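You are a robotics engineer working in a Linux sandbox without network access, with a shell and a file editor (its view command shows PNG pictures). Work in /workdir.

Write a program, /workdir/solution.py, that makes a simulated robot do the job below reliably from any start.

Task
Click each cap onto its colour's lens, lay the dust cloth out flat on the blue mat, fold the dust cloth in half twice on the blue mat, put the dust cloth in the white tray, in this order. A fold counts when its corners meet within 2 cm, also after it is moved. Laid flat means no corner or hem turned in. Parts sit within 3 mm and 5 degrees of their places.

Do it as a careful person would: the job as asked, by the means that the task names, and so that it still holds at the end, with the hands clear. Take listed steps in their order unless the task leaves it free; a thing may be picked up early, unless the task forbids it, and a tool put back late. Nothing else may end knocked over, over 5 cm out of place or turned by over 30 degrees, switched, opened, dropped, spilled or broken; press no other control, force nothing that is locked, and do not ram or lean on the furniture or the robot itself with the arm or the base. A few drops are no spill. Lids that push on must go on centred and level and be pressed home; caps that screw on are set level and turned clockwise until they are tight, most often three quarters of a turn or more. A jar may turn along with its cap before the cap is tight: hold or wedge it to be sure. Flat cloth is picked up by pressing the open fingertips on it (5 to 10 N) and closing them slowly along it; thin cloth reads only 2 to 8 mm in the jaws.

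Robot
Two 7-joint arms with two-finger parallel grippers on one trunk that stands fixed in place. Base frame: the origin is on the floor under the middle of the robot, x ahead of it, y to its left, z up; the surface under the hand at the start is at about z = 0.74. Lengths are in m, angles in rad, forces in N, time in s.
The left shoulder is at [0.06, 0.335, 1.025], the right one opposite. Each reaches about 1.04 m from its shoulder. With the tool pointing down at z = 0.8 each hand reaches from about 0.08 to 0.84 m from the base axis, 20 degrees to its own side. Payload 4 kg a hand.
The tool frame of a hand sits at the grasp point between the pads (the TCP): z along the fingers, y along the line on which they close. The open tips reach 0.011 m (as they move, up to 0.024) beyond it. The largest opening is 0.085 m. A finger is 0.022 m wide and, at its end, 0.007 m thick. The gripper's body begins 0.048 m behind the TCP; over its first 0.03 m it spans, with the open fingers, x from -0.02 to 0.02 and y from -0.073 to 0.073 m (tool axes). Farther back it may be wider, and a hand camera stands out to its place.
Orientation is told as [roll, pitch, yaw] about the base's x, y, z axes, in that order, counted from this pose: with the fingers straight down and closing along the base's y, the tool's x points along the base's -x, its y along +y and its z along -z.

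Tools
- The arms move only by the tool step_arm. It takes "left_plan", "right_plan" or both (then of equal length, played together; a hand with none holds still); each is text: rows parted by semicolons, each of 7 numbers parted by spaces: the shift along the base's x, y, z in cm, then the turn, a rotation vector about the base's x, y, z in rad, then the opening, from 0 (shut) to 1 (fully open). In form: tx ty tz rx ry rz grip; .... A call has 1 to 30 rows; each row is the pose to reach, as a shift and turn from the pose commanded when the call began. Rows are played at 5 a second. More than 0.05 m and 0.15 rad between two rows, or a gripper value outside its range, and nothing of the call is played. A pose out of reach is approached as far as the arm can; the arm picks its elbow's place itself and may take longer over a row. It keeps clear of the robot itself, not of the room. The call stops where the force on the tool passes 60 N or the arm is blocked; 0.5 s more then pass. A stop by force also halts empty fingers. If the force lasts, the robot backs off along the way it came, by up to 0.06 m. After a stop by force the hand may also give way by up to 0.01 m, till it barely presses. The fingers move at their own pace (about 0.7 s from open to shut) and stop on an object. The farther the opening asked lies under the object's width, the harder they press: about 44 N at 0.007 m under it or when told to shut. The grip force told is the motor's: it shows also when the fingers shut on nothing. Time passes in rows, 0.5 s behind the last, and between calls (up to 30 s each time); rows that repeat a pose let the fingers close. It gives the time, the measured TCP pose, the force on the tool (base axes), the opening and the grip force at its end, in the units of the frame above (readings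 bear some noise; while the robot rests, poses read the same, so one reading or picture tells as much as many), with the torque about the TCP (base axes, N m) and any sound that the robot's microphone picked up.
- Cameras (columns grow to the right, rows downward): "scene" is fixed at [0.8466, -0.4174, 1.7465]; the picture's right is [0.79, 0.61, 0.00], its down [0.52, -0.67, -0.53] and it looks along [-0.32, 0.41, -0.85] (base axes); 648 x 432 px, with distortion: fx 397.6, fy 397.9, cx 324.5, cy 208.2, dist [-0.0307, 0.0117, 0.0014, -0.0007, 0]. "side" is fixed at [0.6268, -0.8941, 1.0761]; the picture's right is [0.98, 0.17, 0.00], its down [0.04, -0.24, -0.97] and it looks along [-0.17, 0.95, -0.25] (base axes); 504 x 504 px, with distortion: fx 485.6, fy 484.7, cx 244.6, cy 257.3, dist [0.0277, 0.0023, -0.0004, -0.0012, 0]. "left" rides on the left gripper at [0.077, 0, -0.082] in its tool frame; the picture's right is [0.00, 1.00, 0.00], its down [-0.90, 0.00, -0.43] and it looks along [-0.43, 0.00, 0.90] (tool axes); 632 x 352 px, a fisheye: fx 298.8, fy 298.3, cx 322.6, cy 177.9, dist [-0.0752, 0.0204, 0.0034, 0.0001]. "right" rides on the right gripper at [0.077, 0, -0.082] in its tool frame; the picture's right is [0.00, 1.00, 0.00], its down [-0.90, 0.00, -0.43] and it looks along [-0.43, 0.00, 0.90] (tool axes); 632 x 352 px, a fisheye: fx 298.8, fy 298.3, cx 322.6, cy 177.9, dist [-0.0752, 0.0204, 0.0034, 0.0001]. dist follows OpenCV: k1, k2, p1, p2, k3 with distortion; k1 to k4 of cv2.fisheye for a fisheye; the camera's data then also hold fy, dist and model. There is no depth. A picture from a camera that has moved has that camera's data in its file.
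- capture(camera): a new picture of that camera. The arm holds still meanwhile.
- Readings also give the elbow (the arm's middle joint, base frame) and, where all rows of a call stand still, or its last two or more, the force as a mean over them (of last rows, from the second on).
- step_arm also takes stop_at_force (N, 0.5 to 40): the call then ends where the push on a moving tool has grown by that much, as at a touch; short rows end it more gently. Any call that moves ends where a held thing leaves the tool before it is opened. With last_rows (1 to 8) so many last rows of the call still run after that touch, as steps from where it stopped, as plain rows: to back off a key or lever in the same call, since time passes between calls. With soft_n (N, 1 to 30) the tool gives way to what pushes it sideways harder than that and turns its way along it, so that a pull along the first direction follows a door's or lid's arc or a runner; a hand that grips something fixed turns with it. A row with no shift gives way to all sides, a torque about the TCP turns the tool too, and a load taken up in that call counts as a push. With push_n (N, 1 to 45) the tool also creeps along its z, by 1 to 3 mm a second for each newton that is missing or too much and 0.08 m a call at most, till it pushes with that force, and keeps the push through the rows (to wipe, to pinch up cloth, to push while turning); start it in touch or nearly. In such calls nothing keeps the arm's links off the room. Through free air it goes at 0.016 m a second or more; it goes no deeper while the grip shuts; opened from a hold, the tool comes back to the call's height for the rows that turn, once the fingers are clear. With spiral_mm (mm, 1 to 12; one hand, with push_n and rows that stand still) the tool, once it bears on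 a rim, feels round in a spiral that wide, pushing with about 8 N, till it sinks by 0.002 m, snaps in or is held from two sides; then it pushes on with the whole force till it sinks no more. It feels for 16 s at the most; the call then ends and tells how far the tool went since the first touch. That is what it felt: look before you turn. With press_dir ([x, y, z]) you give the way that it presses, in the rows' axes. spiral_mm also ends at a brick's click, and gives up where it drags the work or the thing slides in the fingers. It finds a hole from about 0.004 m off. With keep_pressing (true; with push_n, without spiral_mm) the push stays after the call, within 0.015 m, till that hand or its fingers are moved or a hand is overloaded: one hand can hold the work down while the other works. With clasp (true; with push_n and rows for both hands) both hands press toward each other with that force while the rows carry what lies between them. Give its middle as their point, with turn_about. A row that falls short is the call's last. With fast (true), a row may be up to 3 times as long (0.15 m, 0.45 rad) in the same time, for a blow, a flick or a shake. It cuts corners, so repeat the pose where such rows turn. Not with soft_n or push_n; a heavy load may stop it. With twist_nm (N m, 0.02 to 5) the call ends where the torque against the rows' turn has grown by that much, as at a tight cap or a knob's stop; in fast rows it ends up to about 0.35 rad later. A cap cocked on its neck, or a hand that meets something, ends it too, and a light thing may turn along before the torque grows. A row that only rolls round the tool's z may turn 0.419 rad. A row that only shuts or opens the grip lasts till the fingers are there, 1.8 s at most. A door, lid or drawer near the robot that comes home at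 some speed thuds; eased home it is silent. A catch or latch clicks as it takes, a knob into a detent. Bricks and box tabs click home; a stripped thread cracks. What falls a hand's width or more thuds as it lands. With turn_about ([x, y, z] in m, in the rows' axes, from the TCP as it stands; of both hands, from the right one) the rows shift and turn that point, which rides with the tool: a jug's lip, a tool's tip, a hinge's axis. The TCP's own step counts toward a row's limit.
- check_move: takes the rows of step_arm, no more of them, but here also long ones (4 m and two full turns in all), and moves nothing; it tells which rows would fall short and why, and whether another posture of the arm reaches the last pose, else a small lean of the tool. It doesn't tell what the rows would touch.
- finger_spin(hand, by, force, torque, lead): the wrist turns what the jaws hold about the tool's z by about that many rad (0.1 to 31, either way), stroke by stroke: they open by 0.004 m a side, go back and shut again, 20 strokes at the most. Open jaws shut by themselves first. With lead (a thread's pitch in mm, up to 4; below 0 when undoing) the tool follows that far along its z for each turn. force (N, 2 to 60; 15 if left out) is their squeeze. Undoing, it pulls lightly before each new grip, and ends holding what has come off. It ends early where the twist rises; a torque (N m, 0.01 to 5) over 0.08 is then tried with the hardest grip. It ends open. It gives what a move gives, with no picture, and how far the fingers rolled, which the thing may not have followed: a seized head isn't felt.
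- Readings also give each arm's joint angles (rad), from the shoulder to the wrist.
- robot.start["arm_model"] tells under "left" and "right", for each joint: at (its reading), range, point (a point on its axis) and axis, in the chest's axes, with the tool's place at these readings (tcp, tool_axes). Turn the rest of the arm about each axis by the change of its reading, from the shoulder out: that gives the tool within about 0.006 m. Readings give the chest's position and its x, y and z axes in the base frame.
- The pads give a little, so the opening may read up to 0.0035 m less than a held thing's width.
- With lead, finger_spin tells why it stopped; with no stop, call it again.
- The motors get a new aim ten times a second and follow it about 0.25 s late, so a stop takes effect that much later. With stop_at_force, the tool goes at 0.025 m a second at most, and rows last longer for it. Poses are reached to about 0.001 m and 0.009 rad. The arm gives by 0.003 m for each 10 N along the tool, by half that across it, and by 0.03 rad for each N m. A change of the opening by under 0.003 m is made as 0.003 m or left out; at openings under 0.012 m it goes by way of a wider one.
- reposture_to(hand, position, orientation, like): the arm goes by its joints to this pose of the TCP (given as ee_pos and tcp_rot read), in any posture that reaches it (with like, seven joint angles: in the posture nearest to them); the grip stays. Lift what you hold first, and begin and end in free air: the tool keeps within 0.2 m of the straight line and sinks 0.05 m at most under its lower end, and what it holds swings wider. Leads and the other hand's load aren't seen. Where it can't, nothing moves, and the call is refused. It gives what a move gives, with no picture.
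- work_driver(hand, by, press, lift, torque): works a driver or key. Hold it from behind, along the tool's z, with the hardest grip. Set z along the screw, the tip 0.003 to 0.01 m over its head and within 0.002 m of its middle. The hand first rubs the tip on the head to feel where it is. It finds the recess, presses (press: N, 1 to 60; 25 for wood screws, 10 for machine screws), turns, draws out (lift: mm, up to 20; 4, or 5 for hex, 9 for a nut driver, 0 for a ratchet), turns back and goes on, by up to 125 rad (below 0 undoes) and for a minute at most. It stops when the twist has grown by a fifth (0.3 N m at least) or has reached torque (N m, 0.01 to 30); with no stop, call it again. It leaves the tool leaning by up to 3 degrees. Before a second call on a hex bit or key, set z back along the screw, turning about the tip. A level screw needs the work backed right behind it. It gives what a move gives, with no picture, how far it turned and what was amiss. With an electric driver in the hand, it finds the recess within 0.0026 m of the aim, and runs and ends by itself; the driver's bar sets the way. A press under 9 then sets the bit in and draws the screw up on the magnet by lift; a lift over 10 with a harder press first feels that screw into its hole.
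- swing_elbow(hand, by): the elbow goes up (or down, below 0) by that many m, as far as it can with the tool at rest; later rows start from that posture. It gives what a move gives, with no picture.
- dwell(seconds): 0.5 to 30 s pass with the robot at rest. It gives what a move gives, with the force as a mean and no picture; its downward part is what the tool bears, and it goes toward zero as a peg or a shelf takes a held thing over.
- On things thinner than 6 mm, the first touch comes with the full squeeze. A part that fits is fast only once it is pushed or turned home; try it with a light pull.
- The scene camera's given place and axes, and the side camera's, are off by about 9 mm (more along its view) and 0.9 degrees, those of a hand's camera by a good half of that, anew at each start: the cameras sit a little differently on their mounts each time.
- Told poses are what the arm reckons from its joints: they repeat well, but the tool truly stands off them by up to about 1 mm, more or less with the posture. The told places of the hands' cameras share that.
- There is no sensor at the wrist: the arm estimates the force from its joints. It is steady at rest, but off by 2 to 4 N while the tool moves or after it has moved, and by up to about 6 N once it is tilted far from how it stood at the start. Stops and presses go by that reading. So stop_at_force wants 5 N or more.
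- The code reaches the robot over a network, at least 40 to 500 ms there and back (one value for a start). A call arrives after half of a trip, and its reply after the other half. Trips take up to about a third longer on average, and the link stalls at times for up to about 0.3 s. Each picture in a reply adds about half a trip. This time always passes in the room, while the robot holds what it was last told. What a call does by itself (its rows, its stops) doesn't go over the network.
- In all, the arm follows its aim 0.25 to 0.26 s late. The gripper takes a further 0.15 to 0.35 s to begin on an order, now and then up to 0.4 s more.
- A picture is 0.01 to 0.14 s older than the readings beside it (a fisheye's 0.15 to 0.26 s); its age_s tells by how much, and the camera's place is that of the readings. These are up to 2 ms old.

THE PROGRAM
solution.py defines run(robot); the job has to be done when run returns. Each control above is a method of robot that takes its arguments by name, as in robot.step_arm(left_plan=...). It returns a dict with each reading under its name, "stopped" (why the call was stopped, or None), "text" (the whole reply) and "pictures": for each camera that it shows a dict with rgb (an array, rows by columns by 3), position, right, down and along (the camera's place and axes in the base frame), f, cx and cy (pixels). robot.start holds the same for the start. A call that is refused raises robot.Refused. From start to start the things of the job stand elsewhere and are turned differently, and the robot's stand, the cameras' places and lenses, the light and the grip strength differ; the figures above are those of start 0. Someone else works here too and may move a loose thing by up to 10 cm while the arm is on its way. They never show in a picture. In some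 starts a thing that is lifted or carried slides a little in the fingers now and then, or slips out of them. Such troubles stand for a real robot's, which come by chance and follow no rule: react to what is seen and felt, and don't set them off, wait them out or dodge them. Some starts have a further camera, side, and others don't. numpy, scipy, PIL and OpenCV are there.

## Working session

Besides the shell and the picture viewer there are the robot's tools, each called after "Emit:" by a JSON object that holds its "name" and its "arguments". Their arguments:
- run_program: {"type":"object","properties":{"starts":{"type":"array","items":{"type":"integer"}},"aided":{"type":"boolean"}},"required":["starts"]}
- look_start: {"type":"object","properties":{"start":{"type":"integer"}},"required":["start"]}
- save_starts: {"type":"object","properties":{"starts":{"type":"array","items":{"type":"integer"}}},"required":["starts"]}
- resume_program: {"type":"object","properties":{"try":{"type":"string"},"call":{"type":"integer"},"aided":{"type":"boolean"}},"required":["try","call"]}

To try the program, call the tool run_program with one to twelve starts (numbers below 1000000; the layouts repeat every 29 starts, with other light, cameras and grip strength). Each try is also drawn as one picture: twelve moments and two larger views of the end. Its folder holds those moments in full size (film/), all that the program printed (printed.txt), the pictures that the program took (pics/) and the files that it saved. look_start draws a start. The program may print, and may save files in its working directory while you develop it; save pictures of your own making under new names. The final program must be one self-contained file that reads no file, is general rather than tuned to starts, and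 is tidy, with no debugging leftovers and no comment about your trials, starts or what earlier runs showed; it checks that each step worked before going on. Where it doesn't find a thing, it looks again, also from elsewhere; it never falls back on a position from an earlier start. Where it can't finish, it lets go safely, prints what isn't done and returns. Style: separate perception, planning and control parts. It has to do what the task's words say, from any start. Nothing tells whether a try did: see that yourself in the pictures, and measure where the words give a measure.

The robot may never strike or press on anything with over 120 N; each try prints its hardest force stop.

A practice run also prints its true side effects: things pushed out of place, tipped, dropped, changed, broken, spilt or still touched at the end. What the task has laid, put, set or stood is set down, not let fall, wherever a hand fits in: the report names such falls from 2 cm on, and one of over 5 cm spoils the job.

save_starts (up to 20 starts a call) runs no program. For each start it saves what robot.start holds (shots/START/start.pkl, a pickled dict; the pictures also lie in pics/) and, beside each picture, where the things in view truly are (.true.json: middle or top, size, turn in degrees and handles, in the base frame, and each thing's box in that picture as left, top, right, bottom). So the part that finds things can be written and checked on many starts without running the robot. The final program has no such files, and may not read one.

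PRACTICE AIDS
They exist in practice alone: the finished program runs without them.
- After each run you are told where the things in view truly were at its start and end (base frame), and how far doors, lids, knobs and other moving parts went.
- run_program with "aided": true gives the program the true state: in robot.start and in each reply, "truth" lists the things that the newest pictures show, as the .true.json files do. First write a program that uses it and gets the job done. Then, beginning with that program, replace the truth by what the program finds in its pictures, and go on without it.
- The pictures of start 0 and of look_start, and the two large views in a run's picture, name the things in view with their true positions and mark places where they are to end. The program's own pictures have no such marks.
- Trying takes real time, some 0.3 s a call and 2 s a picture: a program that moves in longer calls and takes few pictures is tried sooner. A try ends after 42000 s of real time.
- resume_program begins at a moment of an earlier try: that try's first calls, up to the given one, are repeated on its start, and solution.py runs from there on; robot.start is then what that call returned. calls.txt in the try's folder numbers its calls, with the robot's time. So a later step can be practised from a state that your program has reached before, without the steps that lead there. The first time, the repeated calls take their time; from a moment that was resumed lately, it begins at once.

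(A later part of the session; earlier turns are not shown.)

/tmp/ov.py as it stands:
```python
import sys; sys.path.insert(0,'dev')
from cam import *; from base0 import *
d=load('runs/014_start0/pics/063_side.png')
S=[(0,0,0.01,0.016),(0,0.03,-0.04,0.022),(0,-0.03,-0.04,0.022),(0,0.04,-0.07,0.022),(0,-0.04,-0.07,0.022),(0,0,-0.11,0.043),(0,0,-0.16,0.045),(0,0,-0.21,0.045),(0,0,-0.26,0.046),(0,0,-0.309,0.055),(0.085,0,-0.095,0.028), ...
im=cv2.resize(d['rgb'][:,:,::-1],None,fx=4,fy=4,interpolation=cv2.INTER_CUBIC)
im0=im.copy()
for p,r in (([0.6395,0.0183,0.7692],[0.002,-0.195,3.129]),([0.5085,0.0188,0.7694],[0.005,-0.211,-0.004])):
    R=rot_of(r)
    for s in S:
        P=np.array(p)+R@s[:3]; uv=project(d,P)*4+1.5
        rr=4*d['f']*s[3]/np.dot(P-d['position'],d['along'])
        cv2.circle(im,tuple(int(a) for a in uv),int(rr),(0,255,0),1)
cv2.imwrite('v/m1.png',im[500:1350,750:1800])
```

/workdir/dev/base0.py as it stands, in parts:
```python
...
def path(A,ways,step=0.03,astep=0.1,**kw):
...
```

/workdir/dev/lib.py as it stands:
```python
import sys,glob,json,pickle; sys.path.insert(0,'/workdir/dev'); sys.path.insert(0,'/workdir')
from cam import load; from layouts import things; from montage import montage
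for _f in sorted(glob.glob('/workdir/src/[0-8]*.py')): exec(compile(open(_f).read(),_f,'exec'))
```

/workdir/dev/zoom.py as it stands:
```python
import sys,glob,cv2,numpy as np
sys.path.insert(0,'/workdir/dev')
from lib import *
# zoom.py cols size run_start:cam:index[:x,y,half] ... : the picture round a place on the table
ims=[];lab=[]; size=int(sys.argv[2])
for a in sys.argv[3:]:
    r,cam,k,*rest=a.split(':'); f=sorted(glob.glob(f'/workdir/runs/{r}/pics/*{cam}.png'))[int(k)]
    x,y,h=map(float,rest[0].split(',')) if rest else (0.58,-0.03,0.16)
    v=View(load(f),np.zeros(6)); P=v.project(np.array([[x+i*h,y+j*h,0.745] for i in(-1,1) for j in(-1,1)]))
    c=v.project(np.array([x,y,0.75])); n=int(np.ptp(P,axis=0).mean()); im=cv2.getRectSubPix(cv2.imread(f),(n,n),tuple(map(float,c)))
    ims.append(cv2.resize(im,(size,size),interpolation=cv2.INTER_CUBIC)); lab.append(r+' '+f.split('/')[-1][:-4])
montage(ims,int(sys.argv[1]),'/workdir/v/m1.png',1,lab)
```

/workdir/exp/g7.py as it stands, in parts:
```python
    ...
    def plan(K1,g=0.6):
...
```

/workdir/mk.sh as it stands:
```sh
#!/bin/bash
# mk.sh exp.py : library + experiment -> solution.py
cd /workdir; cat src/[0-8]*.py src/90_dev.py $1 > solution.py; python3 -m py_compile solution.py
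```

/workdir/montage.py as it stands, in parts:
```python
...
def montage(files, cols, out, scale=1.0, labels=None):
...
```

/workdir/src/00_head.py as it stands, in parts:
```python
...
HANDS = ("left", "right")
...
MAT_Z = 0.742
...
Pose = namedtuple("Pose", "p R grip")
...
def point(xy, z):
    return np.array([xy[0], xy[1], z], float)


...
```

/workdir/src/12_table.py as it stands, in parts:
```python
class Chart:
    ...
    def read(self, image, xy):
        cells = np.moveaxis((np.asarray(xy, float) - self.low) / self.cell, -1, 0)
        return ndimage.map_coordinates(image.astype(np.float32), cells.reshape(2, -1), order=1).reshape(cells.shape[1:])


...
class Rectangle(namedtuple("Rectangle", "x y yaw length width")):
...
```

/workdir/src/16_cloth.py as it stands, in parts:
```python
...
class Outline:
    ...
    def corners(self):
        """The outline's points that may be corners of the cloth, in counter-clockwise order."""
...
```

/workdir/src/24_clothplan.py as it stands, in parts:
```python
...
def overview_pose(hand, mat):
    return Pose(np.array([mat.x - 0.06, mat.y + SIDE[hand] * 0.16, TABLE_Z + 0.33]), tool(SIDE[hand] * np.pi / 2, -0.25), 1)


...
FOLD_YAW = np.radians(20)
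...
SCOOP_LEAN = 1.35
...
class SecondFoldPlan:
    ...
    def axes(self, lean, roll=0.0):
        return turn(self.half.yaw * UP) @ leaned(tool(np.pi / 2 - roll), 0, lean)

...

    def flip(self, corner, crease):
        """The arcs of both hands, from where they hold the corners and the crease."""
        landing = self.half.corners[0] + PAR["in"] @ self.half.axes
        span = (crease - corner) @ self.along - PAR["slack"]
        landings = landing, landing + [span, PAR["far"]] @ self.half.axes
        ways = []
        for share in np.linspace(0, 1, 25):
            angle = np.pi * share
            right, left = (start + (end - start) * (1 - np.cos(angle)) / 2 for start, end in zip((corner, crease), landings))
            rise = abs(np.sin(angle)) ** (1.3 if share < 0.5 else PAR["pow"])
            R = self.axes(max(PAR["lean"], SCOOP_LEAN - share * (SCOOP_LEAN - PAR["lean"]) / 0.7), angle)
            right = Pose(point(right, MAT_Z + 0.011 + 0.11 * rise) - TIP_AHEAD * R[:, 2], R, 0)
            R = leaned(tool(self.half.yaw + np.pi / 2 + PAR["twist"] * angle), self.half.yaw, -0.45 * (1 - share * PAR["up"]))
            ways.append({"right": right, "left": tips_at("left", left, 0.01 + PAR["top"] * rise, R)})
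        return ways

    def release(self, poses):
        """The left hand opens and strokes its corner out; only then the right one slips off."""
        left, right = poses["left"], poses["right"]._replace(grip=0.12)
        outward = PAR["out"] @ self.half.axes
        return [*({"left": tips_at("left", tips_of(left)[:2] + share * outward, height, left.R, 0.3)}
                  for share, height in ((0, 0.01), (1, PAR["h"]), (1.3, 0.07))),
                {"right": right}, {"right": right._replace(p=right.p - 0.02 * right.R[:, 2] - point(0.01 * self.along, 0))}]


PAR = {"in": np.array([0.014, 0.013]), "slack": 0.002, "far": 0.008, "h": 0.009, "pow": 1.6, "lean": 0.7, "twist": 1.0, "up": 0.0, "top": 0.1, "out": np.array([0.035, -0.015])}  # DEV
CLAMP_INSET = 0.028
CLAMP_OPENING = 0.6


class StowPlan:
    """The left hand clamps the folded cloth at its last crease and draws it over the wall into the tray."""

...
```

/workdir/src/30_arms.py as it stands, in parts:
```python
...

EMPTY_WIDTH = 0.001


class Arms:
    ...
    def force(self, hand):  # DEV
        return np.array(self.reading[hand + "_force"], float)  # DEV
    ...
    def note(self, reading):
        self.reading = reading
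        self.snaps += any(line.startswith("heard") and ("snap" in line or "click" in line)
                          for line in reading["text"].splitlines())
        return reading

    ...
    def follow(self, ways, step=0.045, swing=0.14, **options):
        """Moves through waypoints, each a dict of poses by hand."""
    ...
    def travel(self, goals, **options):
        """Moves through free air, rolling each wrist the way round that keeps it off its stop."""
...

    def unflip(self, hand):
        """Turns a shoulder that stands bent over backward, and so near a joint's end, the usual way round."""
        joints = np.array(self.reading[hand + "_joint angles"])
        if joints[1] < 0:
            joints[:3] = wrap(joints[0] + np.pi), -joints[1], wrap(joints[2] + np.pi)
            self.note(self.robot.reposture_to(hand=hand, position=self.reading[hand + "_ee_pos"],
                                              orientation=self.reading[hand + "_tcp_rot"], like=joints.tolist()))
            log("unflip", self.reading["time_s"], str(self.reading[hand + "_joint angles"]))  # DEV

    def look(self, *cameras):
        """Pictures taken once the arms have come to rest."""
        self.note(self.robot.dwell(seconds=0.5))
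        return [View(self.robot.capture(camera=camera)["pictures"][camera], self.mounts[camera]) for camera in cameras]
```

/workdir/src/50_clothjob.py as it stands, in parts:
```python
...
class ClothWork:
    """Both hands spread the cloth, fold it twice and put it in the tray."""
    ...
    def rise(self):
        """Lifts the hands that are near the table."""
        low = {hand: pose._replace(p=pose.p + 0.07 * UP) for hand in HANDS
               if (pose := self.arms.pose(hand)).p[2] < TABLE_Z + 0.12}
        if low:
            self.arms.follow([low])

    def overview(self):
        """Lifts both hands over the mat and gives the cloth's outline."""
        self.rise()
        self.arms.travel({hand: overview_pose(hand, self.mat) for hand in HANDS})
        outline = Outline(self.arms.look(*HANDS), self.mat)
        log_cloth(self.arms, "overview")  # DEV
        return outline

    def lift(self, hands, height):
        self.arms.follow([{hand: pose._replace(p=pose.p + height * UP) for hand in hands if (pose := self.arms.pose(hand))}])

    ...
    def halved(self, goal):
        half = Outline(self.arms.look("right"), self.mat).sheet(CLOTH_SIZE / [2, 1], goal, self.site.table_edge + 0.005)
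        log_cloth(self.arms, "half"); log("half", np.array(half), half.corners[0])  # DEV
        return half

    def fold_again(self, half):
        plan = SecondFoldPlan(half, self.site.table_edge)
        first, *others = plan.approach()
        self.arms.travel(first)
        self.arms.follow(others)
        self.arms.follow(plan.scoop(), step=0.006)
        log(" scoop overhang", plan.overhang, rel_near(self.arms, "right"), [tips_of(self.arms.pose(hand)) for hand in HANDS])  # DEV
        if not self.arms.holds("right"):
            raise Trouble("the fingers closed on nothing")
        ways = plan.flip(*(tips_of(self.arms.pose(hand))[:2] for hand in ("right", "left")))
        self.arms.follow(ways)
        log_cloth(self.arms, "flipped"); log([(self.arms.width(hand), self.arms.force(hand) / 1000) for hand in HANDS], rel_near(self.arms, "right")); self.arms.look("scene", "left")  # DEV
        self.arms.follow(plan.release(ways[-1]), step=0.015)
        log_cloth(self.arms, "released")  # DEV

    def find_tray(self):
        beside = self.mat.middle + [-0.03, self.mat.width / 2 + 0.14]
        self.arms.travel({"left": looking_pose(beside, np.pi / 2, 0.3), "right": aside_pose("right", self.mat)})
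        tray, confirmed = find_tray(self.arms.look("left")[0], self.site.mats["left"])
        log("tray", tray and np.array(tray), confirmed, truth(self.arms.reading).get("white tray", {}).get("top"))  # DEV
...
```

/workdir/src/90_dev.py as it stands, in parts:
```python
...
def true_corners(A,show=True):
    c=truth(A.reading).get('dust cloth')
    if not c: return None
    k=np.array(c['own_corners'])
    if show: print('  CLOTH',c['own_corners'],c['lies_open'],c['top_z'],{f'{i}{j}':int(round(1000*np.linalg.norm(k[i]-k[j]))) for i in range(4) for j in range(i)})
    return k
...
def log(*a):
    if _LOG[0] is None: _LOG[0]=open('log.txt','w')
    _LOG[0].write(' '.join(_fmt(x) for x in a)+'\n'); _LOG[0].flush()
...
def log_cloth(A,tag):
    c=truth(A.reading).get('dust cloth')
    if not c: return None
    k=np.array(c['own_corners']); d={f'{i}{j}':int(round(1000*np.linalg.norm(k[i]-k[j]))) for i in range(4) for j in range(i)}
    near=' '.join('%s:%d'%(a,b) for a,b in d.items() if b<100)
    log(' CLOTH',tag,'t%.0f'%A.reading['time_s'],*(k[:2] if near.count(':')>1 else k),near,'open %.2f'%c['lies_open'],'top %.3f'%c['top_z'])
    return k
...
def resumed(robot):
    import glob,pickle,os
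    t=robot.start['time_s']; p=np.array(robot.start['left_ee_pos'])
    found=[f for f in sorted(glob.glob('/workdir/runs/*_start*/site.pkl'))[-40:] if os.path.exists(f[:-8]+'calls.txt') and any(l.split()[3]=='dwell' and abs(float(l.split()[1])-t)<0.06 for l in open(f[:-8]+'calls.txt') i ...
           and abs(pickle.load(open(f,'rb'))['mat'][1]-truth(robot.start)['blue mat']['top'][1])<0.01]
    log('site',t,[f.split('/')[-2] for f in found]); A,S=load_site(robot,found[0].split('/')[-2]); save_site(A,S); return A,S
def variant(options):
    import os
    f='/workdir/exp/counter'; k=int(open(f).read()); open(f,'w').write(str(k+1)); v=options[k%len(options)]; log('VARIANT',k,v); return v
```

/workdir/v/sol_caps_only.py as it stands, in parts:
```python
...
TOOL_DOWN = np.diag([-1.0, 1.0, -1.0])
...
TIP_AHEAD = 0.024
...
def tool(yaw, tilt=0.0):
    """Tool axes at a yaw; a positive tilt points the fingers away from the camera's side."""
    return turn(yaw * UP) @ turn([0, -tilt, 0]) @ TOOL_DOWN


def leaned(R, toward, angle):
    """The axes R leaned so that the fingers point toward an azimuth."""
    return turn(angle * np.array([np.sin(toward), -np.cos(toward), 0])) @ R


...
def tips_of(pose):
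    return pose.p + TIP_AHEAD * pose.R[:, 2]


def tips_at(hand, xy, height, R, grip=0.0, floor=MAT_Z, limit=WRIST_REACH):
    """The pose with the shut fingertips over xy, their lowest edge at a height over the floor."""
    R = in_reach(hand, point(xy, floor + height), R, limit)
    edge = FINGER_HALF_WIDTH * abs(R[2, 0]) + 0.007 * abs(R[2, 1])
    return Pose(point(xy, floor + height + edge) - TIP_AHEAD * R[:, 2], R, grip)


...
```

```bash
cd /workdir; grep -H "scoop\|half" runs/050_start*/log.txt | cut -c6-200; cat dev/ov.py; ls runs/055_start3/pics; tail -25 runs/055_start3/calls.txt
```

```text
050_start1/log.txt: CLOTH half t168 [499 -180 746] [401 101 722] {'21': 5, '30': 8} open 0.52 top 0.769
050_start1/log.txt:half [530 -1.9 406 198 301] goal [542 3.6 349 199 298] [498 -179] edge 0.4303
050_start1/log.txt: scoop overhang 0.0376 (r c1 w2.9 [-12.9 0.9 -19.0])
050_start1/log.txt: CLOTH scooped t186 [499 -180 746] [395 100 752] {'21': 4, '30': 7} open 0.52 top 0.769
050_start12/log.txt: CLOTH half t135 [534 -139 744] [406 128 734] {'21': 4, '30': 4} open 0.52 top 0.770
050_start12/log.txt:half [551 37 502 198 301] goal [545 44 349 199 298] [537 -143] edge 0.4332
050_start12/log.txt: scoop overhang 0.0267 (r c1 w2.4 [-13.8 0.6 -9.1])
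050_start12/log.txt: CLOTH scooped t153 [534 -139 744] [406 126 750] {'21': 4, '30': 4} open 0.52 top 0.769
050_start14/log.txt: CLOTH half t127 [499 -220 744] [405 64 731] {'21': 6, '30': 3} open 0.51 top 0.769
050_start14/log.txt:half [534 -46 384 197 299] goal [544 -47 349 199 298] [498 -222] edge 0.4330
050_start14/log.txt: scoop overhang 0.0328 (r c1 w2.3 [-15.3 -0.2 -11.0])
050_start14/log.txt: CLOTH scooped t143 [499 -220 744] [404 62 751] {'21': 3, '30': 3} open 0.51 top 0.769
050_start20/log.txt: CLOTH half t158 [497 -129 746] [411 156 730] {'21': 9, '30': 5} open 0.51 top 0.770
050_start20/log.txt:half [537 47 366 198 300] goal [545 44 349 199 298] [498 -129] edge 0.4340
050_start20/log.txt: scoop overhang 0.0293 (r c1 w2.5 [-13.2 0.3 -9.0])
050_start20/log.txt: CLOTH scooped t175 [497 -129 746] [408 155 750] {'21': 4, '30': 5} open 0.51 top 0.770
050_start3/log.txt: CLOTH half t157 [502 -135 746] [404 144 721] {'21': 4, '30': 5} open 0.52 top 0.769
050_start3/log.txt:half [535 42 408 198 301] goal [544 44 349 199 298] [503 -135] edge 0.4326
050_start3/log.txt: scoop overhang 0.0352 (r c1 w2.7 [-10.8 1.0 -18.9])
050_start3/log.txt: CLOTH scooped t174 [502 -135 746] [398 142 751] {'21': 3, '30': 5} open 0.52 top 0.769
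050_start7/log.txt: CLOTH half t116 [501 -227 744] [405 52 722] {'21': 10, '30': 5} open 0.51 top 0.769
050_start7/log.txt:half [536 -52 395 197 300] goal [545 -48 349 199 298] [502 -229] edge 0.4338
050_start7/log.txt: scoop overhang 0.0332 (r c1 w2.7 [-12.9 1.3 -19.8])
050_start7/log.txt: CLOTH scooped t131 [501 -227 744] [397 50 752] {'21': 1, '30': 5} open 0.51 top 0.769
050_start9/log.txt: CLOTH half t109 [504 -182 745] [404 97 724] {'21': 28, '30': 22} open 0.52 top 0.765
050_start9/log.txt:half [539 5.5 367 197 305] goal [545 1.5 349 199 298] [502 -172] edge 0.4339
050_start9/log.txt: scoop overhang 0.0274 (r c2 w2.4 [-18.6 0.6 -7.6])
050_start9/log.txt: CLOTH scooped t125 [504 -182 746] [400 95 753] {'21': 27, '30': 22} open 0.52 top 0.765
from lib import *
# ov.py run cols cell start:cam:index ... : top views of the mat
ims=[];lab=[]
for a in sys.argv[4:]:
    s,cam,k=a.split(':'); f=sorted(glob.glob(f'/workdir/runs/{sys.argv[1]}_start{s}/pics/*{cam}.png'))[int(k)]
    v=View(load(f),np.zeros(6)); yc=things(int(s)%29)['blue mat']['top'][1]
    ch=Chart((0.36,yc-0.27),(0.92,yc+0.27),float(sys.argv[3]))
    ims.append((ch.draw(v,v.smooth,0.744)[:,:,::-1]*255).astype(np.uint8).copy()); lab.append(s+' '+f.split('/')[-1][:-4])
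montage(ims,int(sys.argv[2]),'v/m1.png',1,lab)
128_right.json
128_right.png
137_scene.json
137_scene.png
138_left.json
138_left.png
144_left.json
144_left.png
145_right.json
145_right.png
91 140.8 s dwell
92 141.0 s capture
93 141.2 s capture
94 145.9 s step_arm
95 149.9 s step_arm
96 151.9 s step_arm
97 152.9 s step_arm
98 156.2 s step_arm
99 157.3 s dwell
100 158.4 s dwell
101 158.5 s capture
102 161.3 s step_arm
103 169.5 s step_arm
104 171.6 s step_arm
105 175.0 s step_arm
106 180.7 s step_arm
107 181.8 s dwell
108 181.9 s capture
109 182.1 s capture
110 185.4 s step_arm
111 186.4 s step_arm
112 192.5 s step_arm
113 193.6 s dwell
114 193.7 s capture
115 193.9 s capture
```

```bash
cd /workdir; grep -H "joints\|TROUBLE" runs/050_start*/log.txt runs/05[4-7]_start*/log.txt | cut -c6-230 | head -20; ls runs/055_start3 runs/055_start3/film; grep -h "right" runs/055_start3/printed.txt | head -3
```

```text
050_start0/log.txt:TROUBLE it has been moved
050_start12/log.txt:  STEP t=179.7  (right hand out of reach, approached as far as the arm can: row 4 (row 4: joint 5, 7 at its end (1 is at the shoulder); short by 0.005 m and 0.14 rad) right joints [0.019, 0.407, 0.035, 1.3
050_start12/log.txt:TROUBLE an arm could not go on
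050_start3/log.txt:  STEP t=197.6  (right hand out of reach, approached as far as the arm can: row 4 (row 4: joint 5, 7 at its end (1 is at the shoulder); short by 0.006 m and 0.105 rad) right joints [0.042, 0.408, 0.021, 1.3
050_start3/log.txt:TROUBLE an arm could not go on
054_start3/log.txt:TROUBLE an arm could not go on
runs/055_start3:
calls.txt
film
film.png
log.txt
pics
printed.txt
site.pkl
solution.py

runs/055_start3/film:
00_156s.png
01_156s.png
02_170s.png
03_170s.png
04_181s.png
05_181s.png
06_182s.png
07_182s.png
08_192s.png
09_192s.png
10_194s.png
11_194s.png
```

```bash
cd /workdir; grep -h "joints" runs/050_start12/log.txt runs/050_start3/log.txt | cut -c190-330; cat runs/054_start3/log.txt | cut -c1-400; cat dev/ik.py | head -60
```

```text
.407, 0.035, 1.384, 3.06, -1.347, 3.061]) l [0.6388, 0.3616, 1.0484] F[0.1, -0.2, 3.0] w0.0852 | r [0.5352, -0.3101, 1.0333] F[0.0, -0.5, 0.6
0.408, 0.021, 1.386, 3.067, -1.346, 3.058]) l [0.6389, 0.4128, 1.0481] F[-0.6, 0.3, -0.3] w0.0853 | r [0.5344, -0.296, 1.0326] F[-1.0, -1.0, 
site 157.3000 (050_start3)
VARIANT 0 {}
 CLOTH half t158 [502 -135 746] [404 144 721] 21:4 30:5 open 0.52 top 0.769
half [534 42 409 198 301] [503 -135]
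 scoop overhang 0.0354 (r c1 w2.7 [-9.9 0.8 -19.1]) ([571 191 755] [419 139 749])
 CLOTH flipped t180 [510 -145 747] [506 -134 769] 10:25 20:27 21:4 30:4 31:22 32:24 open 0.24 top 0.775
((0.0035 [-2.9 0.5 3.5]) (0.0027 [2.5 1.9 3.7])) (r c2 w2.7 [-9.5 -0.8 -19.7])
  STEP t=184.0  (left hand out of reach, approached as far as the arm can: row 4 (row 4: joint 4 at its end (1 is at the shoulder); short by 0.013 m and 0.0 rad)) l [0.6858, -0.0464, 0.7768] F[-0.7, 0.7, 0.4] w0.0257 | r [0.4976, -0.1233, 0.7727] F[0.8, 1.6, 3.8] w0.0027
TROUBLE an arm could not go on
time_s: 184.0
left_ee_pos: [0.6858, -0.0464, 0.7768]
left_tcp_rot: [-0.288, -0.194, -1.08]
left_force: [-0.7, 0.7, 0.4]
left_ft_torque: [-0.09, -0.18, 0.03]
left_width: 0.0257
left_grip_force: 0.0
left_joint angles: [0.412, 1.485, 0.588, 0.051, -0.93, 1.655, -2.438]
left_elbow: [0.4468, 0.168, 1.057
 CLOTH end t184 [508 -145 746] [506 -134 769] 10:26 20:27 21:4 30:4 31:22 32:24 open 0.25 top 0.770
import pickle,numpy as np,sys
from scipy.spatial.transform import Rotation as Rot
exec(open('/workdir/src/00_head.py').read()); exec(open('/workdir/src/20_kin.py').read())
S=pickle.load(open('/workdir/shots/0/start.pkl','rb'))
CH=np.array([0,0,1.025])
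def fk(h,q):
    m=S['arm_model'][h]; R=np.eye(3); t=np.zeros(3); pts=[];axs=[]
    for i in range(7):
        p=np.array(m['point'][i]); a=np.array(m['axis'][i]); a=a/np.linalg.norm(a)
        pts.append(R@p+t+CH); axs.append(R@a)
        r=turn(a*(q[i]-m['at'][i])); t=t+R@(p-r@p); R=R@r
    return R@np.array(m['tcp'])+t+CH, R@np.array(m['tool_axes']).T, np.array(pts), np.array(axs)
def sols(h,p,R,n=72):
    """all elbow angles -> joint solutions (SRS closed form via reference)"""
    m=S['arm_model'][h]; P=np.array(m['point']); Ax=np.array(m['axis']); at=np.array(m['at']); rg=np.array(m['range'])
    Sh=P[1]; l1=np.linalg.norm(P[3]-P[1]); l2=np.linalg.norm(P[5]-P[3])
    W=p-WRIST_BACK*R[:,2]-CH; d=np.linalg.norm(W-Sh); e=(W-Sh)/d
    if d>l1+l2 or d<l1-l2: return []
    a=(l1*l1-l2*l2+d*d)/(2*d); r=np.sqrt(max(l1*l1-a*a,0)); b1=unit(UP-e*e[2]); b2=np.cross(e,b1); out=[]
    for ps in np.linspace(-np.pi,np.pi,n,endpoint=False):
        E=Sh+a*e+r*(np.cos(ps)*b1+np.sin(ps)*b2); ua=unit(E-Sh); fa=unit(W-E); z=R[:,2]
        q2=np.arccos(ua[2]); q4=np.arccos(ua@fa); q6=np.arccos(np.clip(fa@z,-1,1))
        side=unit(-fa-z*(-fa@z))   # toward elbow, across the tool
        ang=np.arctan2(side@R[:,1],side@R[:,0])  # 0: camera toward elbow (limit)
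        out.append((ps,E+CH,q2,q4,q6,ang))
    return out
if __name__=='__main__':
    for h in HANDS:
        m=S['arm_model'][h]; p,R,pts,_=fk(h,m['at']); print(h,p.round(3),R.round(2).tolist(),m['at'][6])
        s=min(sols(h,p,R,720),key=lambda s:np.linalg.norm(s[1]-pts[3])); print(np.round(s[2:],3),np.pi-abs(s[5]))
    for th in (20,35,45,60):
      for y in (0.0,0.08,0.17):
        for t in (1.4,1.2):
            R=turn(np.radians(th)*UP)@leaned(tool(np.pi/2),0,t); p=np.array([0.40,y,0.72])+0.015*np.array([np.sin(np.radians(th)),-np.cos(np.radians(th)),0])
            ok=[s for s in sols('right',p,R) if s[2]<2.15 and s[3]<2.5 and s[4]<2.0]
            print(th,y,t,'W',(p-WRIST_BACK*R[:,2]).round(2),' '.join('%d:%d/%d'%(np.degrees(s[0]),np.degrees(s[4]),np.degrees(s[5])) for s in ok[::3]))
```

```bash
cd /workdir; cp -r src src_bak_057; python3 - <<'E'
import re
s=open('src/24_clothplan.py').read()
a=s.index('    def flip(self, corner, crease):'); b=s.index('CLAMP_INSET = 0.028')
s=s[:a]+'''    def flip(self, corner, crease):
        """The arcs of both hands, from where they hold the corners and the crease."""
        landing = self.half.corners[0] + (PAR["in"] + [self.overhang - 0.018, 0]) @ self.half.axes
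        span = (crease - corner) @ self.along - PAR["slack"]
        landings = landing, landing + [span, PAR["far"]] @ self.half.axes
        ways = []
        for share in np.linspace(0, 1, 25):
            angle = np.pi * share
            right, left = (start + (end - start) * (1 - np.cos(angle)) / 2 for start, end in zip((corner, crease), landings))
            height = np.interp(-np.cos(angle), *PAR["arc"])
            R = self.axes(max(PAR["lean"], SCOOP_LEAN - share * (SCOOP_LEAN - PAR["lean"]) / 0.7), angle)
            right = Pose(point(right, MAT_Z + 0.003 + height) - TIP_AHEAD * R[:, 2], R, 0)
            R = leaned(tool(self.half.yaw + np.pi / 2 + angle), self.half.yaw, -0.45)
            ways.append({"right": right, "left": tips_at("left", left, height, R)})
        return ways

    def release(self, poses):
        """The left hand opens and strokes its corner out, and the right one slips off."""
        left, right = poses["left"], poses["right"]._replace(grip=0.12)
        outward = PAR["out"] @ self.half.axes
        lefts = [{"left": tips_at("left", tips_of(left)[:2] + share * outward, height, left.R, 0.3)}
                 for share, height in ((0, 0.01), (1, 0.009), (1.3, 0.07))]
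        rights = [{"right": right}, {"right": right._replace(p=right.p - point(0.035 * self.along, -PAR["rup"]))}]
        if PAR["order"] == "press":
            spot = self.half.corners[0] + [0.12, 0.04] @ self.half.axes
            lefts += [{"left": tips_at("left", spot, height, left.R)} for height in (0.05, 0.001)]
        return rights + lefts if PAR["order"] == "right" else lefts + rights


PAR = {"in": np.array([0.002, 0.015]), "slack": 0.002, "far": 0.006, "lean": 0.7, "out": np.array([0.035, -0.015]), "order": "right", "rup": 0.006,  # DEV
       "arc": ([-1, -0.9, -0.6, -0.2, 0.2, 0.6, 0.9, 0.99, 1], [0.01, 0.045, 0.085, 0.105, 0.09, 0.048, 0.022, 0.018, 0.011])}  # DEV
'''+s[b:]
open('src/24_clothplan.py','w').write(s)

s=open('src/30_arms.py').read()
a=s.index('    def unflip(self, hand):'); b=s.index('    def look(self')
s=s[:a]+'''    def straighten(self, hand, goal):
        """Goes to a pose by the joints, so that shoulder and wrist end up bent the usual way round, far from their ends."""
        angles = Rotation.from_matrix(goal.R @ TOOL_DOWN).as_euler("xyz")
        try:
            self.note(self.robot.reposture_to(hand=hand, position=goal.p.tolist(), orientation=angles.tolist(), like=USUAL_POSTURE))
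        except self.robot.Refused:
            log("straighten refused")  # DEV
            self.travel({hand: goal})
        log("straighten", self.reading["time_s"], str(self.reading[hand + "_joint angles"]))  # DEV

'''+s[a:]
s=s.replace('EMPTY_WIDTH = 0.001\n','EMPTY_WIDTH = 0.001\nUSUAL_POSTURE = [0, 0.5, 0, 1.4, 0, 1.3, 0]\n')
open('src/30_arms.py','w').write(s)

s=open('src/50_clothjob.py').read()
s=s.replace('''        log_cloth(self.arms, "released")  # DEV
''','''        log_cloth(self.arms, "released")  # DEV
        self.rise()
        self.arms.travel({"left": overview_pose("left", self.mat)})
        self.lift(["right"], 0.08); log(str(self.arms.reading["right_joint angles"]))
        self.arms.straighten("right", overview_pose("right", self.mat))
''')
open('src/50_clothjob.py','w').write(s)
E
cat > exp/r3.py <<'E'
def run(robot):
    A,S=resumed(robot); W=ClothWork(A,S)
    PAR.update(variant([{},{'order':'press'},{'order':'left','arc':([-1,-0.9,-0.6,-0.2,0.2,0.6,0.9,0.99,1],[0.01,0.04,0.07,0.075,0.06,0.035,0.02,0.018,0.011])}]))
    try:
        W.fold_again(W.halved(Rectangle(0.545,min(0.15,S.mat.y+0.17)-0.106,FOLD_YAW,0.2,0.3)))
        W.overview(); A.look('scene')
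    except Trouble as t:
        log('TROUBLE',t); log(A.reading['text'][:300]); log_cloth(A,'end'); A.look('scene')
E
echo 0 > exp/counter; ./mk.sh exp/r3.py
```

```text
(no output)
```

Emit:
{"name": "resume_program", "arguments": {"try": "057_start3", "call": 99, "aided": true}}

```text
start 3: the program ran to its end; ended at 205 s after 21 calls; force stops 0; side effects: none; picture: runs/058_start3/film.png
truly, at the start (base frame, m): purple lens cap middle [0.68, -0.404, 0.746], turned -147.0 degrees; red lens cap middle [0.59, -0.352, 0.746], turned 109.0 degrees; yellow lens cap middle [0.658, -0.336, 0.746], turned -20.0 degrees; green lens cap middle [0.749, -0.363, 0.746], turned -108.0 degrees; blue lens cap middle [0.487, -0.395, 0.746], turned -19.0 degrees; dust cloth middle [0.631, 0.083, 0.751], its own corners [[0.51, -0.122, 0.743], [0.657, -0.049, 0.743], [0.758, 0.28, 0.761], [0.627, 0.211, 0.743]], 38% lying open; blue mat top [0.675, 0.04, 0.742], turned -90.0 degrees; white tray top [0.673, 0.436, 0.744], turned -91.0 degrees; chamber cover middle [0.58, -0.52, 0.757], turned -90.0 degrees; scrap tray middle [0.72, -0.52, 0.751], turned -90.0 degrees
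truly, at the end (base frame, m): purple lens cap middle [0.68, -0.404, 0.746], turned -147.0 degrees; red lens cap middle [0.59, -0.352, 0.746], turned 109.0 degrees; yellow lens cap middle [0.658, -0.336, 0.746], turned -20.0 degrees; green lens cap middle [0.749, -0.363, 0.746], turned -108.0 degrees; blue lens cap middle [0.487, -0.395, 0.746], turned -19.0 degrees; dust cloth middle [0.565, -0.047, 0.747], its own corners [[0.523, -0.15, 0.743], [0.518, -0.159, 0.746], [0.537, -0.156, 0.743], [0.523, -0.146, 0.745]], 28% lying open; blue mat top [0.675, 0.04, 0.742], turned -90.0 degrees; white tray top [0.673, 0.436, 0.744], turned -91.0 degrees; white tray middle [0.673, 0.436, 0.755], turned -91.0 degrees
```

Emit:
{"name": "resume_program", "arguments": {"try": "057_start3", "call": 99, "aided": true}}

```text
start 3: the program ran to its end; ended at 206 s after 21 calls; force stops 0; side effects: none; picture: runs/059_start3/film.png
truly, at the start (base frame, m): purple lens cap middle [0.68, -0.404, 0.746], turned -147.0 degrees; red lens cap middle [0.59, -0.352, 0.746], turned 109.0 degrees; yellow lens cap middle [0.658, -0.336, 0.746], turned -20.0 degrees; green lens cap middle [0.749, -0.363, 0.746], turned -108.0 degrees; blue lens cap middle [0.487, -0.395, 0.746], turned -19.0 degrees; dust cloth middle [0.631, 0.083, 0.751], its own corners [[0.51, -0.122, 0.743], [0.657, -0.049, 0.743], [0.758, 0.28, 0.761], [0.627, 0.211, 0.743]], 38% lying open; blue mat top [0.675, 0.04, 0.742], turned -90.0 degrees; white tray top [0.673, 0.436, 0.744], turned -91.0 degrees; chamber cover middle [0.58, -0.52, 0.757], turned -90.0 degrees; scrap tray middle [0.72, -0.52, 0.751], turned -90.0 degrees
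truly, at the end (base frame, m): purple lens cap middle [0.68, -0.404, 0.746], turned -147.0 degrees; red lens cap middle [0.59, -0.352, 0.746], turned 109.0 degrees; yellow lens cap middle [0.658, -0.336, 0.746], turned -20.0 degrees; green lens cap middle [0.749, -0.363, 0.746], turned -108.0 degrees; blue lens cap middle [0.487, -0.395, 0.746], turned -19.0 degrees; dust cloth middle [0.557, -0.053, 0.748], its own corners [[0.518, -0.159, 0.745], [0.491, -0.142, 0.76], [0.491, -0.142, 0.754], [0.517, -0.155, 0.747]], 27% lying open; blue mat top [0.675, 0.04, 0.742], turned -90.0 degrees; white tray top [0.673, 0.436, 0.744], turned -91.0 degrees; white tray middle [0.673, 0.436, 0.755], turned -91.0 degrees
```

Emit:
{"name": "resume_program", "arguments": {"try": "057_start3", "call": 99, "aided": true}}

```text
start 3: the program ran to its end; ended at 205 s after 21 calls; force stops 0; side effects: none; picture: runs/060_start3/film.png
truly, at the start (base frame, m): purple lens cap middle [0.68, -0.404, 0.746], turned -147.0 degrees; red lens cap middle [0.59, -0.352, 0.746], turned 109.0 degrees; yellow lens cap middle [0.658, -0.336, 0.746], turned -20.0 degrees; green lens cap middle [0.749, -0.363, 0.746], turned -108.0 degrees; blue lens cap middle [0.487, -0.395, 0.746], turned -19.0 degrees; dust cloth middle [0.631, 0.083, 0.751], its own corners [[0.51, -0.122, 0.743], [0.657, -0.049, 0.743], [0.758, 0.28, 0.761], [0.627, 0.211, 0.743]], 38% lying open; blue mat top [0.675, 0.04, 0.742], turned -90.0 degrees; white tray top [0.673, 0.436, 0.744], turned -91.0 degrees; chamber cover middle [0.58, -0.52, 0.757], turned -90.0 degrees; scrap tray middle [0.72, -0.52, 0.751], turned -90.0 degrees
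truly, at the end (base frame, m): purple lens cap middle [0.68, -0.404, 0.746], turned -147.0 degrees; red lens cap middle [0.59, -0.352, 0.746], turned 109.0 degrees; yellow lens cap middle [0.658, -0.336, 0.746], turned -20.0 degrees; green lens cap middle [0.749, -0.363, 0.746], turned -108.0 degrees; blue lens cap middle [0.487, -0.395, 0.746], turned -19.0 degrees; dust cloth middle [0.554, -0.058, 0.748], its own corners [[0.524, -0.167, 0.745], [0.47, -0.142, 0.748], [0.474, -0.142, 0.744], [0.524, -0.163, 0.746]], 28% lying open; blue mat top [0.675, 0.04, 0.742], turned -90.0 degrees; white tray top [0.673, 0.436, 0.744], turned -91.0 degrees; white tray middle [0.673, 0.436, 0.755], turned -91.0 degrees
```

```bash
cd /workdir; for r in 058 059 060; do grep -v "^site\|half\|scoop" runs/${r}_start3/log.txt | cut -c1-170; done; python3 dev/zoom.py 3 420 058_start3:scene:0 059_start3:scene:0 060_start3:scene:0 058_start3:right:-1:0.56,-0.05,0.14 059_start3:right:-1:0.56,-0.05,0.14 060_start3:right:-1:0.56,-0.05,0.14
```

```text
VARIANT 0 {}
 CLOTH flipped t182 [518 -152 747] [511 -132 773] 10:34 20:36 21:4 30:5 31:29 32:31 open 0.25 top 0.774
((0.0035 [-1.8 0.0 0.1]) (0.0027 [2.8 1.7 1.2])) (r c2 w2.7 [-10.6 -0.7 -21])
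 CLOTH released t187 [523 -150 743] [518 -159 746] 10:11 20:15 21:19 30:4 31:14 32:17 open 0.28 top 0.768
[-0.126, 0.302, -0.735, 2.356, 2.073, 0.312, -0.527]
straighten 200.7000 [-0.12, 0.819, -1.025, 0.86, 0.48, 1.585, 0.955]
 CLOTH overview t203 [523 -150 743] [518 -159 746] 10:11 20:15 21:19 30:4 31:14 32:17 open 0.28 top 0.768
VARIANT 1 {'order': 'press'}
 CLOTH flipped t180 [521 -157 746] [511 -131 772] 10:38 20:40 21:4 30:5 31:34 32:36 open 0.26 top 0.774
((0.0035 [-2.7 0.0 0.7]) (0.0027 [2.7 2.2 1.7])) (r c2 w2.7 [-10.8 -0.9 -21])
 CLOTH released t188 [519 -159 745] [487 -138 759] 10:41 20:36 21:6 30:5 31:37 32:32 open 0.27 top 0.769
[-0.133, 0.302, -0.742, 2.361, 2.094, 0.316, -0.545]
straighten 201.2000 [-0.119, 0.819, -1.014, 0.857, 0.469, 1.583, 0.963]
 CLOTH overview t204 [518 -159 745] [491 -142 760] 10:35 20:33 21:6 30:5 31:32 32:30 open 0.27 top 0.769
VARIANT 2 {'order': 'left', 'arc': ([-1, -0.9, -0.6, -0.2, 0.2, 0.6, 0.9, 0.99, 1], [0.01, 0.04, 0.07, 0.075, 0.06, 0.035, 0.02, 0.018, 0.011])}
 CLOTH flipped t182 [528 -166 745] [510 -131 773] 10:48 20:51 21:4 30:4 31:44 32:47 open 0.26 top 0.775
((0.0035 [-2.2 -0.3 0.0]) (0.0027 [3.2 2.0 0.1])) (r c2 w2.7 [-9.3 -0.8 -20])
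 CLOTH released t187 [524 -167 745] [472 -142 773] 10:64 20:58 21:6 30:4 31:62 32:56 open 0.28 top 0.773
[-0.038, 0.278, -0.616, 2.353, 2.128, 0.258, -0.579]
straighten 201.1000 [-0.112, 0.815, -0.998, 0.85, 0.459, 1.587, 0.972]
 CLOTH overview t204 [524 -167 745] [470 -142 748] 10:60 20:56 21:6 30:4 31:58 32:54 open 0.28 top 0.769
```

View /workdir/v/m1.png

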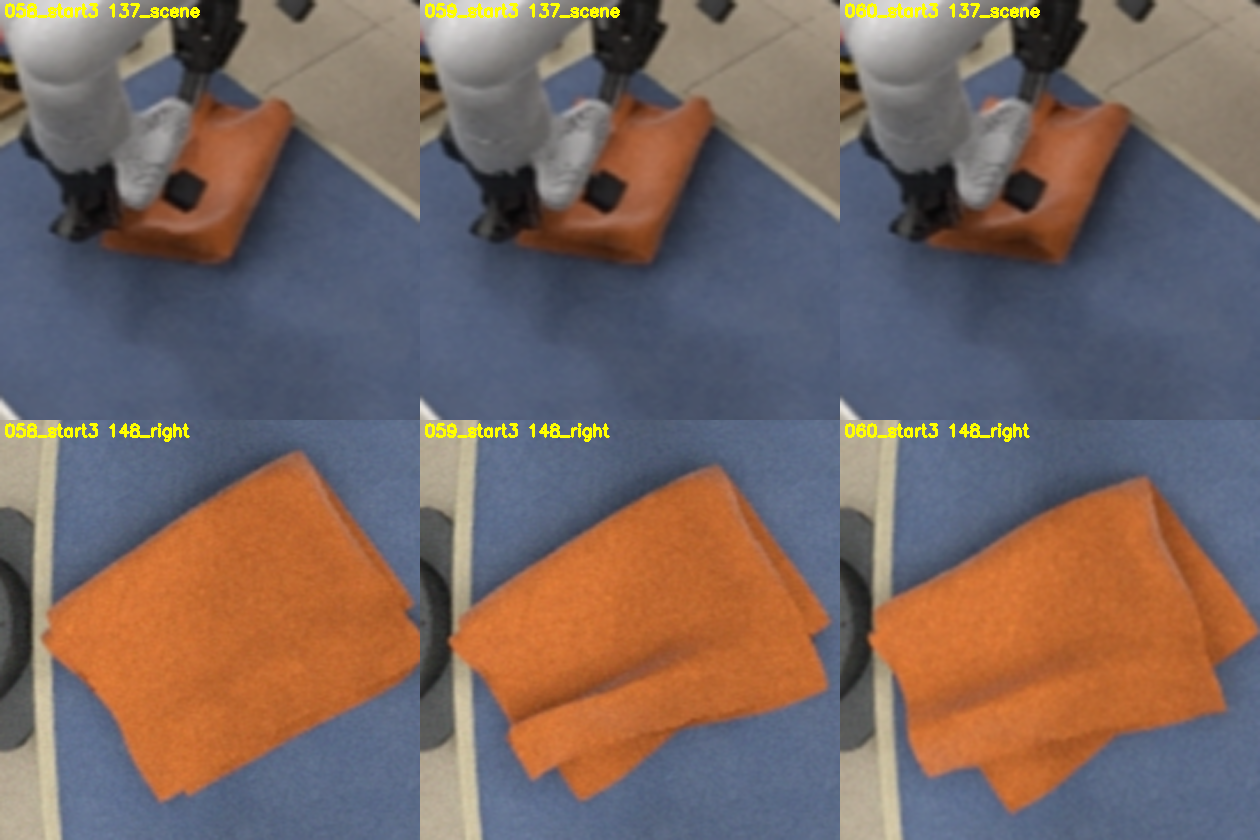

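```bash
cd /workdir; python3 - <<'E'
s=open('src/24_clothplan.py').read()
a=s.index('        outward = PAR["out"] @ self.half.axes'); b=s.index('CLAMP_INSET = 0.028')
s=s[:a]+'''        lefts = [{"left": tips_at("left", tips_of(left)[:2] + np.array(out) @ self.half.axes, height, left.R, 0.3)}
                 for *out, height in PAR["out"]]
        return [{"right": right}, {"right": right._replace(p=right.p - point(0.035 * self.along, -PAR["rup"]))}, *lefts]


PAR = {"in": np.array([0.002, 0.015]), "slack": 0.002, "far": 0.006, "lean": 0.7, "out": [(0, 0, 0.012), (0.025, 0, 0.05)], "rup": 0.006,  # DEV
       "arc": ([-1, -0.95, -0.8, -0.5, 0, 0.5, 0.8, 0.95, 1], [0.01, 0.045, 0.082, 0.115, 0.125, 0.1, 0.06, 0.03, 0.011])}  # DEV
'''+s[b:]
open('src/24_clothplan.py','w').write(s)
s=open('src/50_clothjob.py').read()
a=s.index('        self.arms.follow(ways)\n'); b=s.index('        self.rise()\n        self.arms.travel({"left": overview_pose')
s=s[:a]+'''        for k in range(0, 25, 4):
            self.arms.follow(ways[max(k - 3, 0):k + 1]); log(k, true_corners(self.arms, 0)[0], [self.arms.force(h) / 1000 for h in HANDS])
        log_cloth(self.arms, "flipped"); self.arms.look("right", "left")  # DEV
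        for way in plan.release(ways[-1]):
            self.arms.follow([way], step=0.015); log(*true_corners(self.arms, 0))
'''+s[b:]
open('src/50_clothjob.py','w').write(s)
E
cat > exp/r3.py <<'E'
def run(robot):
    A,S=resumed(robot); W=ClothWork(A,S)
    PAR.update(variant([{},{'arc':([-1,-0.95,-0.8,-0.5,0,0.5,0.8,0.95,1],[0.01,0.06,0.10,0.125,0.12,0.07,0.035,0.02,0.011])}]))
    try:
        W.fold_again(W.halved(Rectangle(0.545,min(0.15,S.mat.y+0.17)-0.106,FOLD_YAW,0.2,0.3)))
        W.overview()
    except Trouble as t:
        log('TROUBLE',t); log(A.reading['text'][:300]); log_cloth(A,'end'); A.look('scene')
E
echo 0 > exp/counter; ./mk.sh exp/r3.py
```

```text
(no output)
```

Emit:
{"name": "resume_program", "arguments": {"try": "060_start3", "call": 99, "aided": true}}

```text
start 3: the program ran to its end; ended at 208 s after 28 calls; force stops 0; side effects: none; picture: runs/061_start3/film.png
truly, at the start (base frame, m): purple lens cap middle [0.68, -0.404, 0.746], turned -147.0 degrees; red lens cap middle [0.59, -0.352, 0.746], turned 109.0 degrees; yellow lens cap middle [0.658, -0.336, 0.746], turned -20.0 degrees; green lens cap middle [0.749, -0.363, 0.746], turned -108.0 degrees; blue lens cap middle [0.487, -0.395, 0.746], turned -19.0 degrees; dust cloth middle [0.631, 0.083, 0.751], its own corners [[0.51, -0.122, 0.743], [0.657, -0.049, 0.743], [0.758, 0.28, 0.761], [0.627, 0.211, 0.743]], 38% lying open; blue mat top [0.675, 0.04, 0.742], turned -90.0 degrees; white tray top [0.673, 0.436, 0.744], turned -91.0 degrees; chamber cover middle [0.58, -0.52, 0.757], turned -90.0 degrees; scrap tray middle [0.72, -0.52, 0.751], turned -90.0 degrees
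truly, at the end (base frame, m): purple lens cap middle [0.68, -0.404, 0.746], turned -147.0 degrees; red lens cap middle [0.59, -0.352, 0.746], turned 109.0 degrees; yellow lens cap middle [0.658, -0.336, 0.746], turned -20.0 degrees; green lens cap middle [0.749, -0.363, 0.746], turned -108.0 degrees; blue lens cap middle [0.487, -0.395, 0.746], turned -19.0 degrees; dust cloth middle [0.574, -0.053, 0.748], its own corners [[0.511, -0.135, 0.743], [0.523, -0.166, 0.744], [0.533, -0.171, 0.743], [0.51, -0.131, 0.744]], 28% lying open; blue mat top [0.675, 0.04, 0.742], turned -90.0 degrees; white tray top [0.673, 0.436, 0.744], turned -91.0 degrees; white tray middle [0.673, 0.436, 0.755], turned -91.0 degrees
```

Emit:
{"name": "resume_program", "arguments": {"try": "060_start3", "call": 99, "aided": true}}

```text
start 3: the program ran to its end; ended at 210 s after 28 calls; force stops 0; side effects: none; picture: runs/062_start3/film.png
truly, at the start (base frame, m): purple lens cap middle [0.68, -0.404, 0.746], turned -147.0 degrees; red lens cap middle [0.59, -0.352, 0.746], turned 109.0 degrees; yellow lens cap middle [0.658, -0.336, 0.746], turned -20.0 degrees; green lens cap middle [0.749, -0.363, 0.746], turned -108.0 degrees; blue lens cap middle [0.487, -0.395, 0.746], turned -19.0 degrees; dust cloth middle [0.631, 0.083, 0.751], its own corners [[0.51, -0.122, 0.743], [0.657, -0.049, 0.743], [0.758, 0.28, 0.761], [0.627, 0.211, 0.743]], 38% lying open; blue mat top [0.675, 0.04, 0.742], turned -90.0 degrees; white tray top [0.673, 0.436, 0.744], turned -91.0 degrees; chamber cover middle [0.58, -0.52, 0.757], turned -90.0 degrees; scrap tray middle [0.72, -0.52, 0.751], turned -90.0 degrees
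truly, at the end (base frame, m): purple lens cap middle [0.68, -0.404, 0.746], turned -147.0 degrees; red lens cap middle [0.59, -0.352, 0.746], turned 109.0 degrees; yellow lens cap middle [0.658, -0.336, 0.746], turned -20.0 degrees; green lens cap middle [0.749, -0.363, 0.746], turned -108.0 degrees; blue lens cap middle [0.487, -0.395, 0.746], turned -19.0 degrees; dust cloth middle [0.576, -0.054, 0.748], its own corners [[0.509, -0.131, 0.744], [0.519, -0.169, 0.745], [0.521, -0.165, 0.743], [0.509, -0.128, 0.745]], 29% lying open; blue mat top [0.675, 0.04, 0.742], turned -90.0 degrees; white tray top [0.673, 0.436, 0.744], turned -91.0 degrees; white tray middle [0.673, 0.436, 0.755], turned -91.0 degrees
```

```bash
cd /workdir; for r in 061 062; do grep -v "^site\|half\|scoop\|straighten\|^\[-" runs/${r}_start3/log.txt | cut -c1-150; done; python3 - <<'E'
import sys,glob,cv2
sys.path.insert(0,'dev')
from lib import *
ims=[];lab=[]
for r in('061','062'):
    for cam,k in(('right',1),('left',0),('right',-1)):
        f=sorted(glob.glob(f'runs/{r}_start3/pics/*{cam}.png'))[k]; ims.append(cv2.imread(f)[:,90:540]); lab.append(r+f[-14:-4])
montage(ims,3,'v/m1.png',1,lab)
E
```

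```text
VARIANT 0 {}
0 [502 -135 746] ([-0.8 1.3 -1.0] [2.1 3.9 0.4])
4 [502 -131 746] ([-2.0 0.3 -1.7] [3.3 3.0 0.1])
8 [503 -132 746] ([-1.2 0.5 -0.4] [1.8 3.2 0.0])
12 [505 -136 746] ([-2.1 0.3 -0.9] [1.6 1.7 0.0])
16 [506 -136 746] ([-2.3 1.9 -0.7] [3.7 2.1 0.0])
20 [506 -136 746] ([-3.9 0.8 -1.4] [3.6 1.5 0.4])
24 [505 -135 745] ([-2.2 -0.2 2.1] [3.6 1.7 0.2])
 CLOTH flipped t185 [505 -135 745] [509 -130 772] 10:28 20:28 21:3 30:7 31:25 32:24 open 0.24 top 0.774
[508 -133 745] [508 -132 766] [505 -130 767] [506 -127 746]
[511 -135 743] [526 -164 744] [535 -168 743] [510 -131 745]
[511 -135 743] [523 -166 744] [534 -170 743] [510 -131 744]
[511 -135 743] [523 -166 744] [533 -171 743] [510 -131 744]
 CLOTH overview t208 [511 -135 743] [523 -166 744] 10:33 20:42 21:11 30:4 31:37 32:46 open 0.28 top 0.768
VARIANT 1 {'arc': ([-1, -0.95, -0.8, -0.5, 0, 0.5, 0.8, 0.95, 1], [0.01, 0.06, 0.1, 0.125, 0.12, 0.07, 0.035, 0.02, 0.011])}
0 [502 -135 746] ([-1.3 0.9 -0.5] [2.5 3.2 -0.1])
4 [499 -121 746] ([-2.8 0.1 -0.4] [2.7 4.3 0.2])
8 [499 -121 746] ([-2.1 0.1 -0.6] [1.5 2.7 0.5])
12 [501 -124 746] ([-1.8 2.1 -0.7] [3.3 2.3 0.4])
16 [502 -125 746] ([-3.4 1.1 -1.7] [2.7 2.6 1.2])
20 [502 -126 745] ([-2.2 0.7 -0.2] [2.3 2.6 -0.4])
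24 [506 -134 745] ([-2.7 1.1 3.2] [2.7 1.8 1.3])
 CLOTH flipped t186 [506 -134 745] [509 -131 772] 10:27 20:29 21:4 30:5 31:24 32:25 open 0.23 top 0.775
[509 -132 745] [509 -129 771] [504 -126 769] [509 -128 746]
[509 -131 744] [525 -163 744] [524 -159 743] [510 -128 746]
[509 -131 744] [519 -169 745] [521 -165 743] [509 -128 745]
[509 -131 744] [519 -169 745] [521 -165 743] [509 -128 745]
 CLOTH overview t210 [509 -131 744] [519 -169 745] 10:39 20:36 21:5 30:3 31:42 32:39 open 0.29 top 0.772
```

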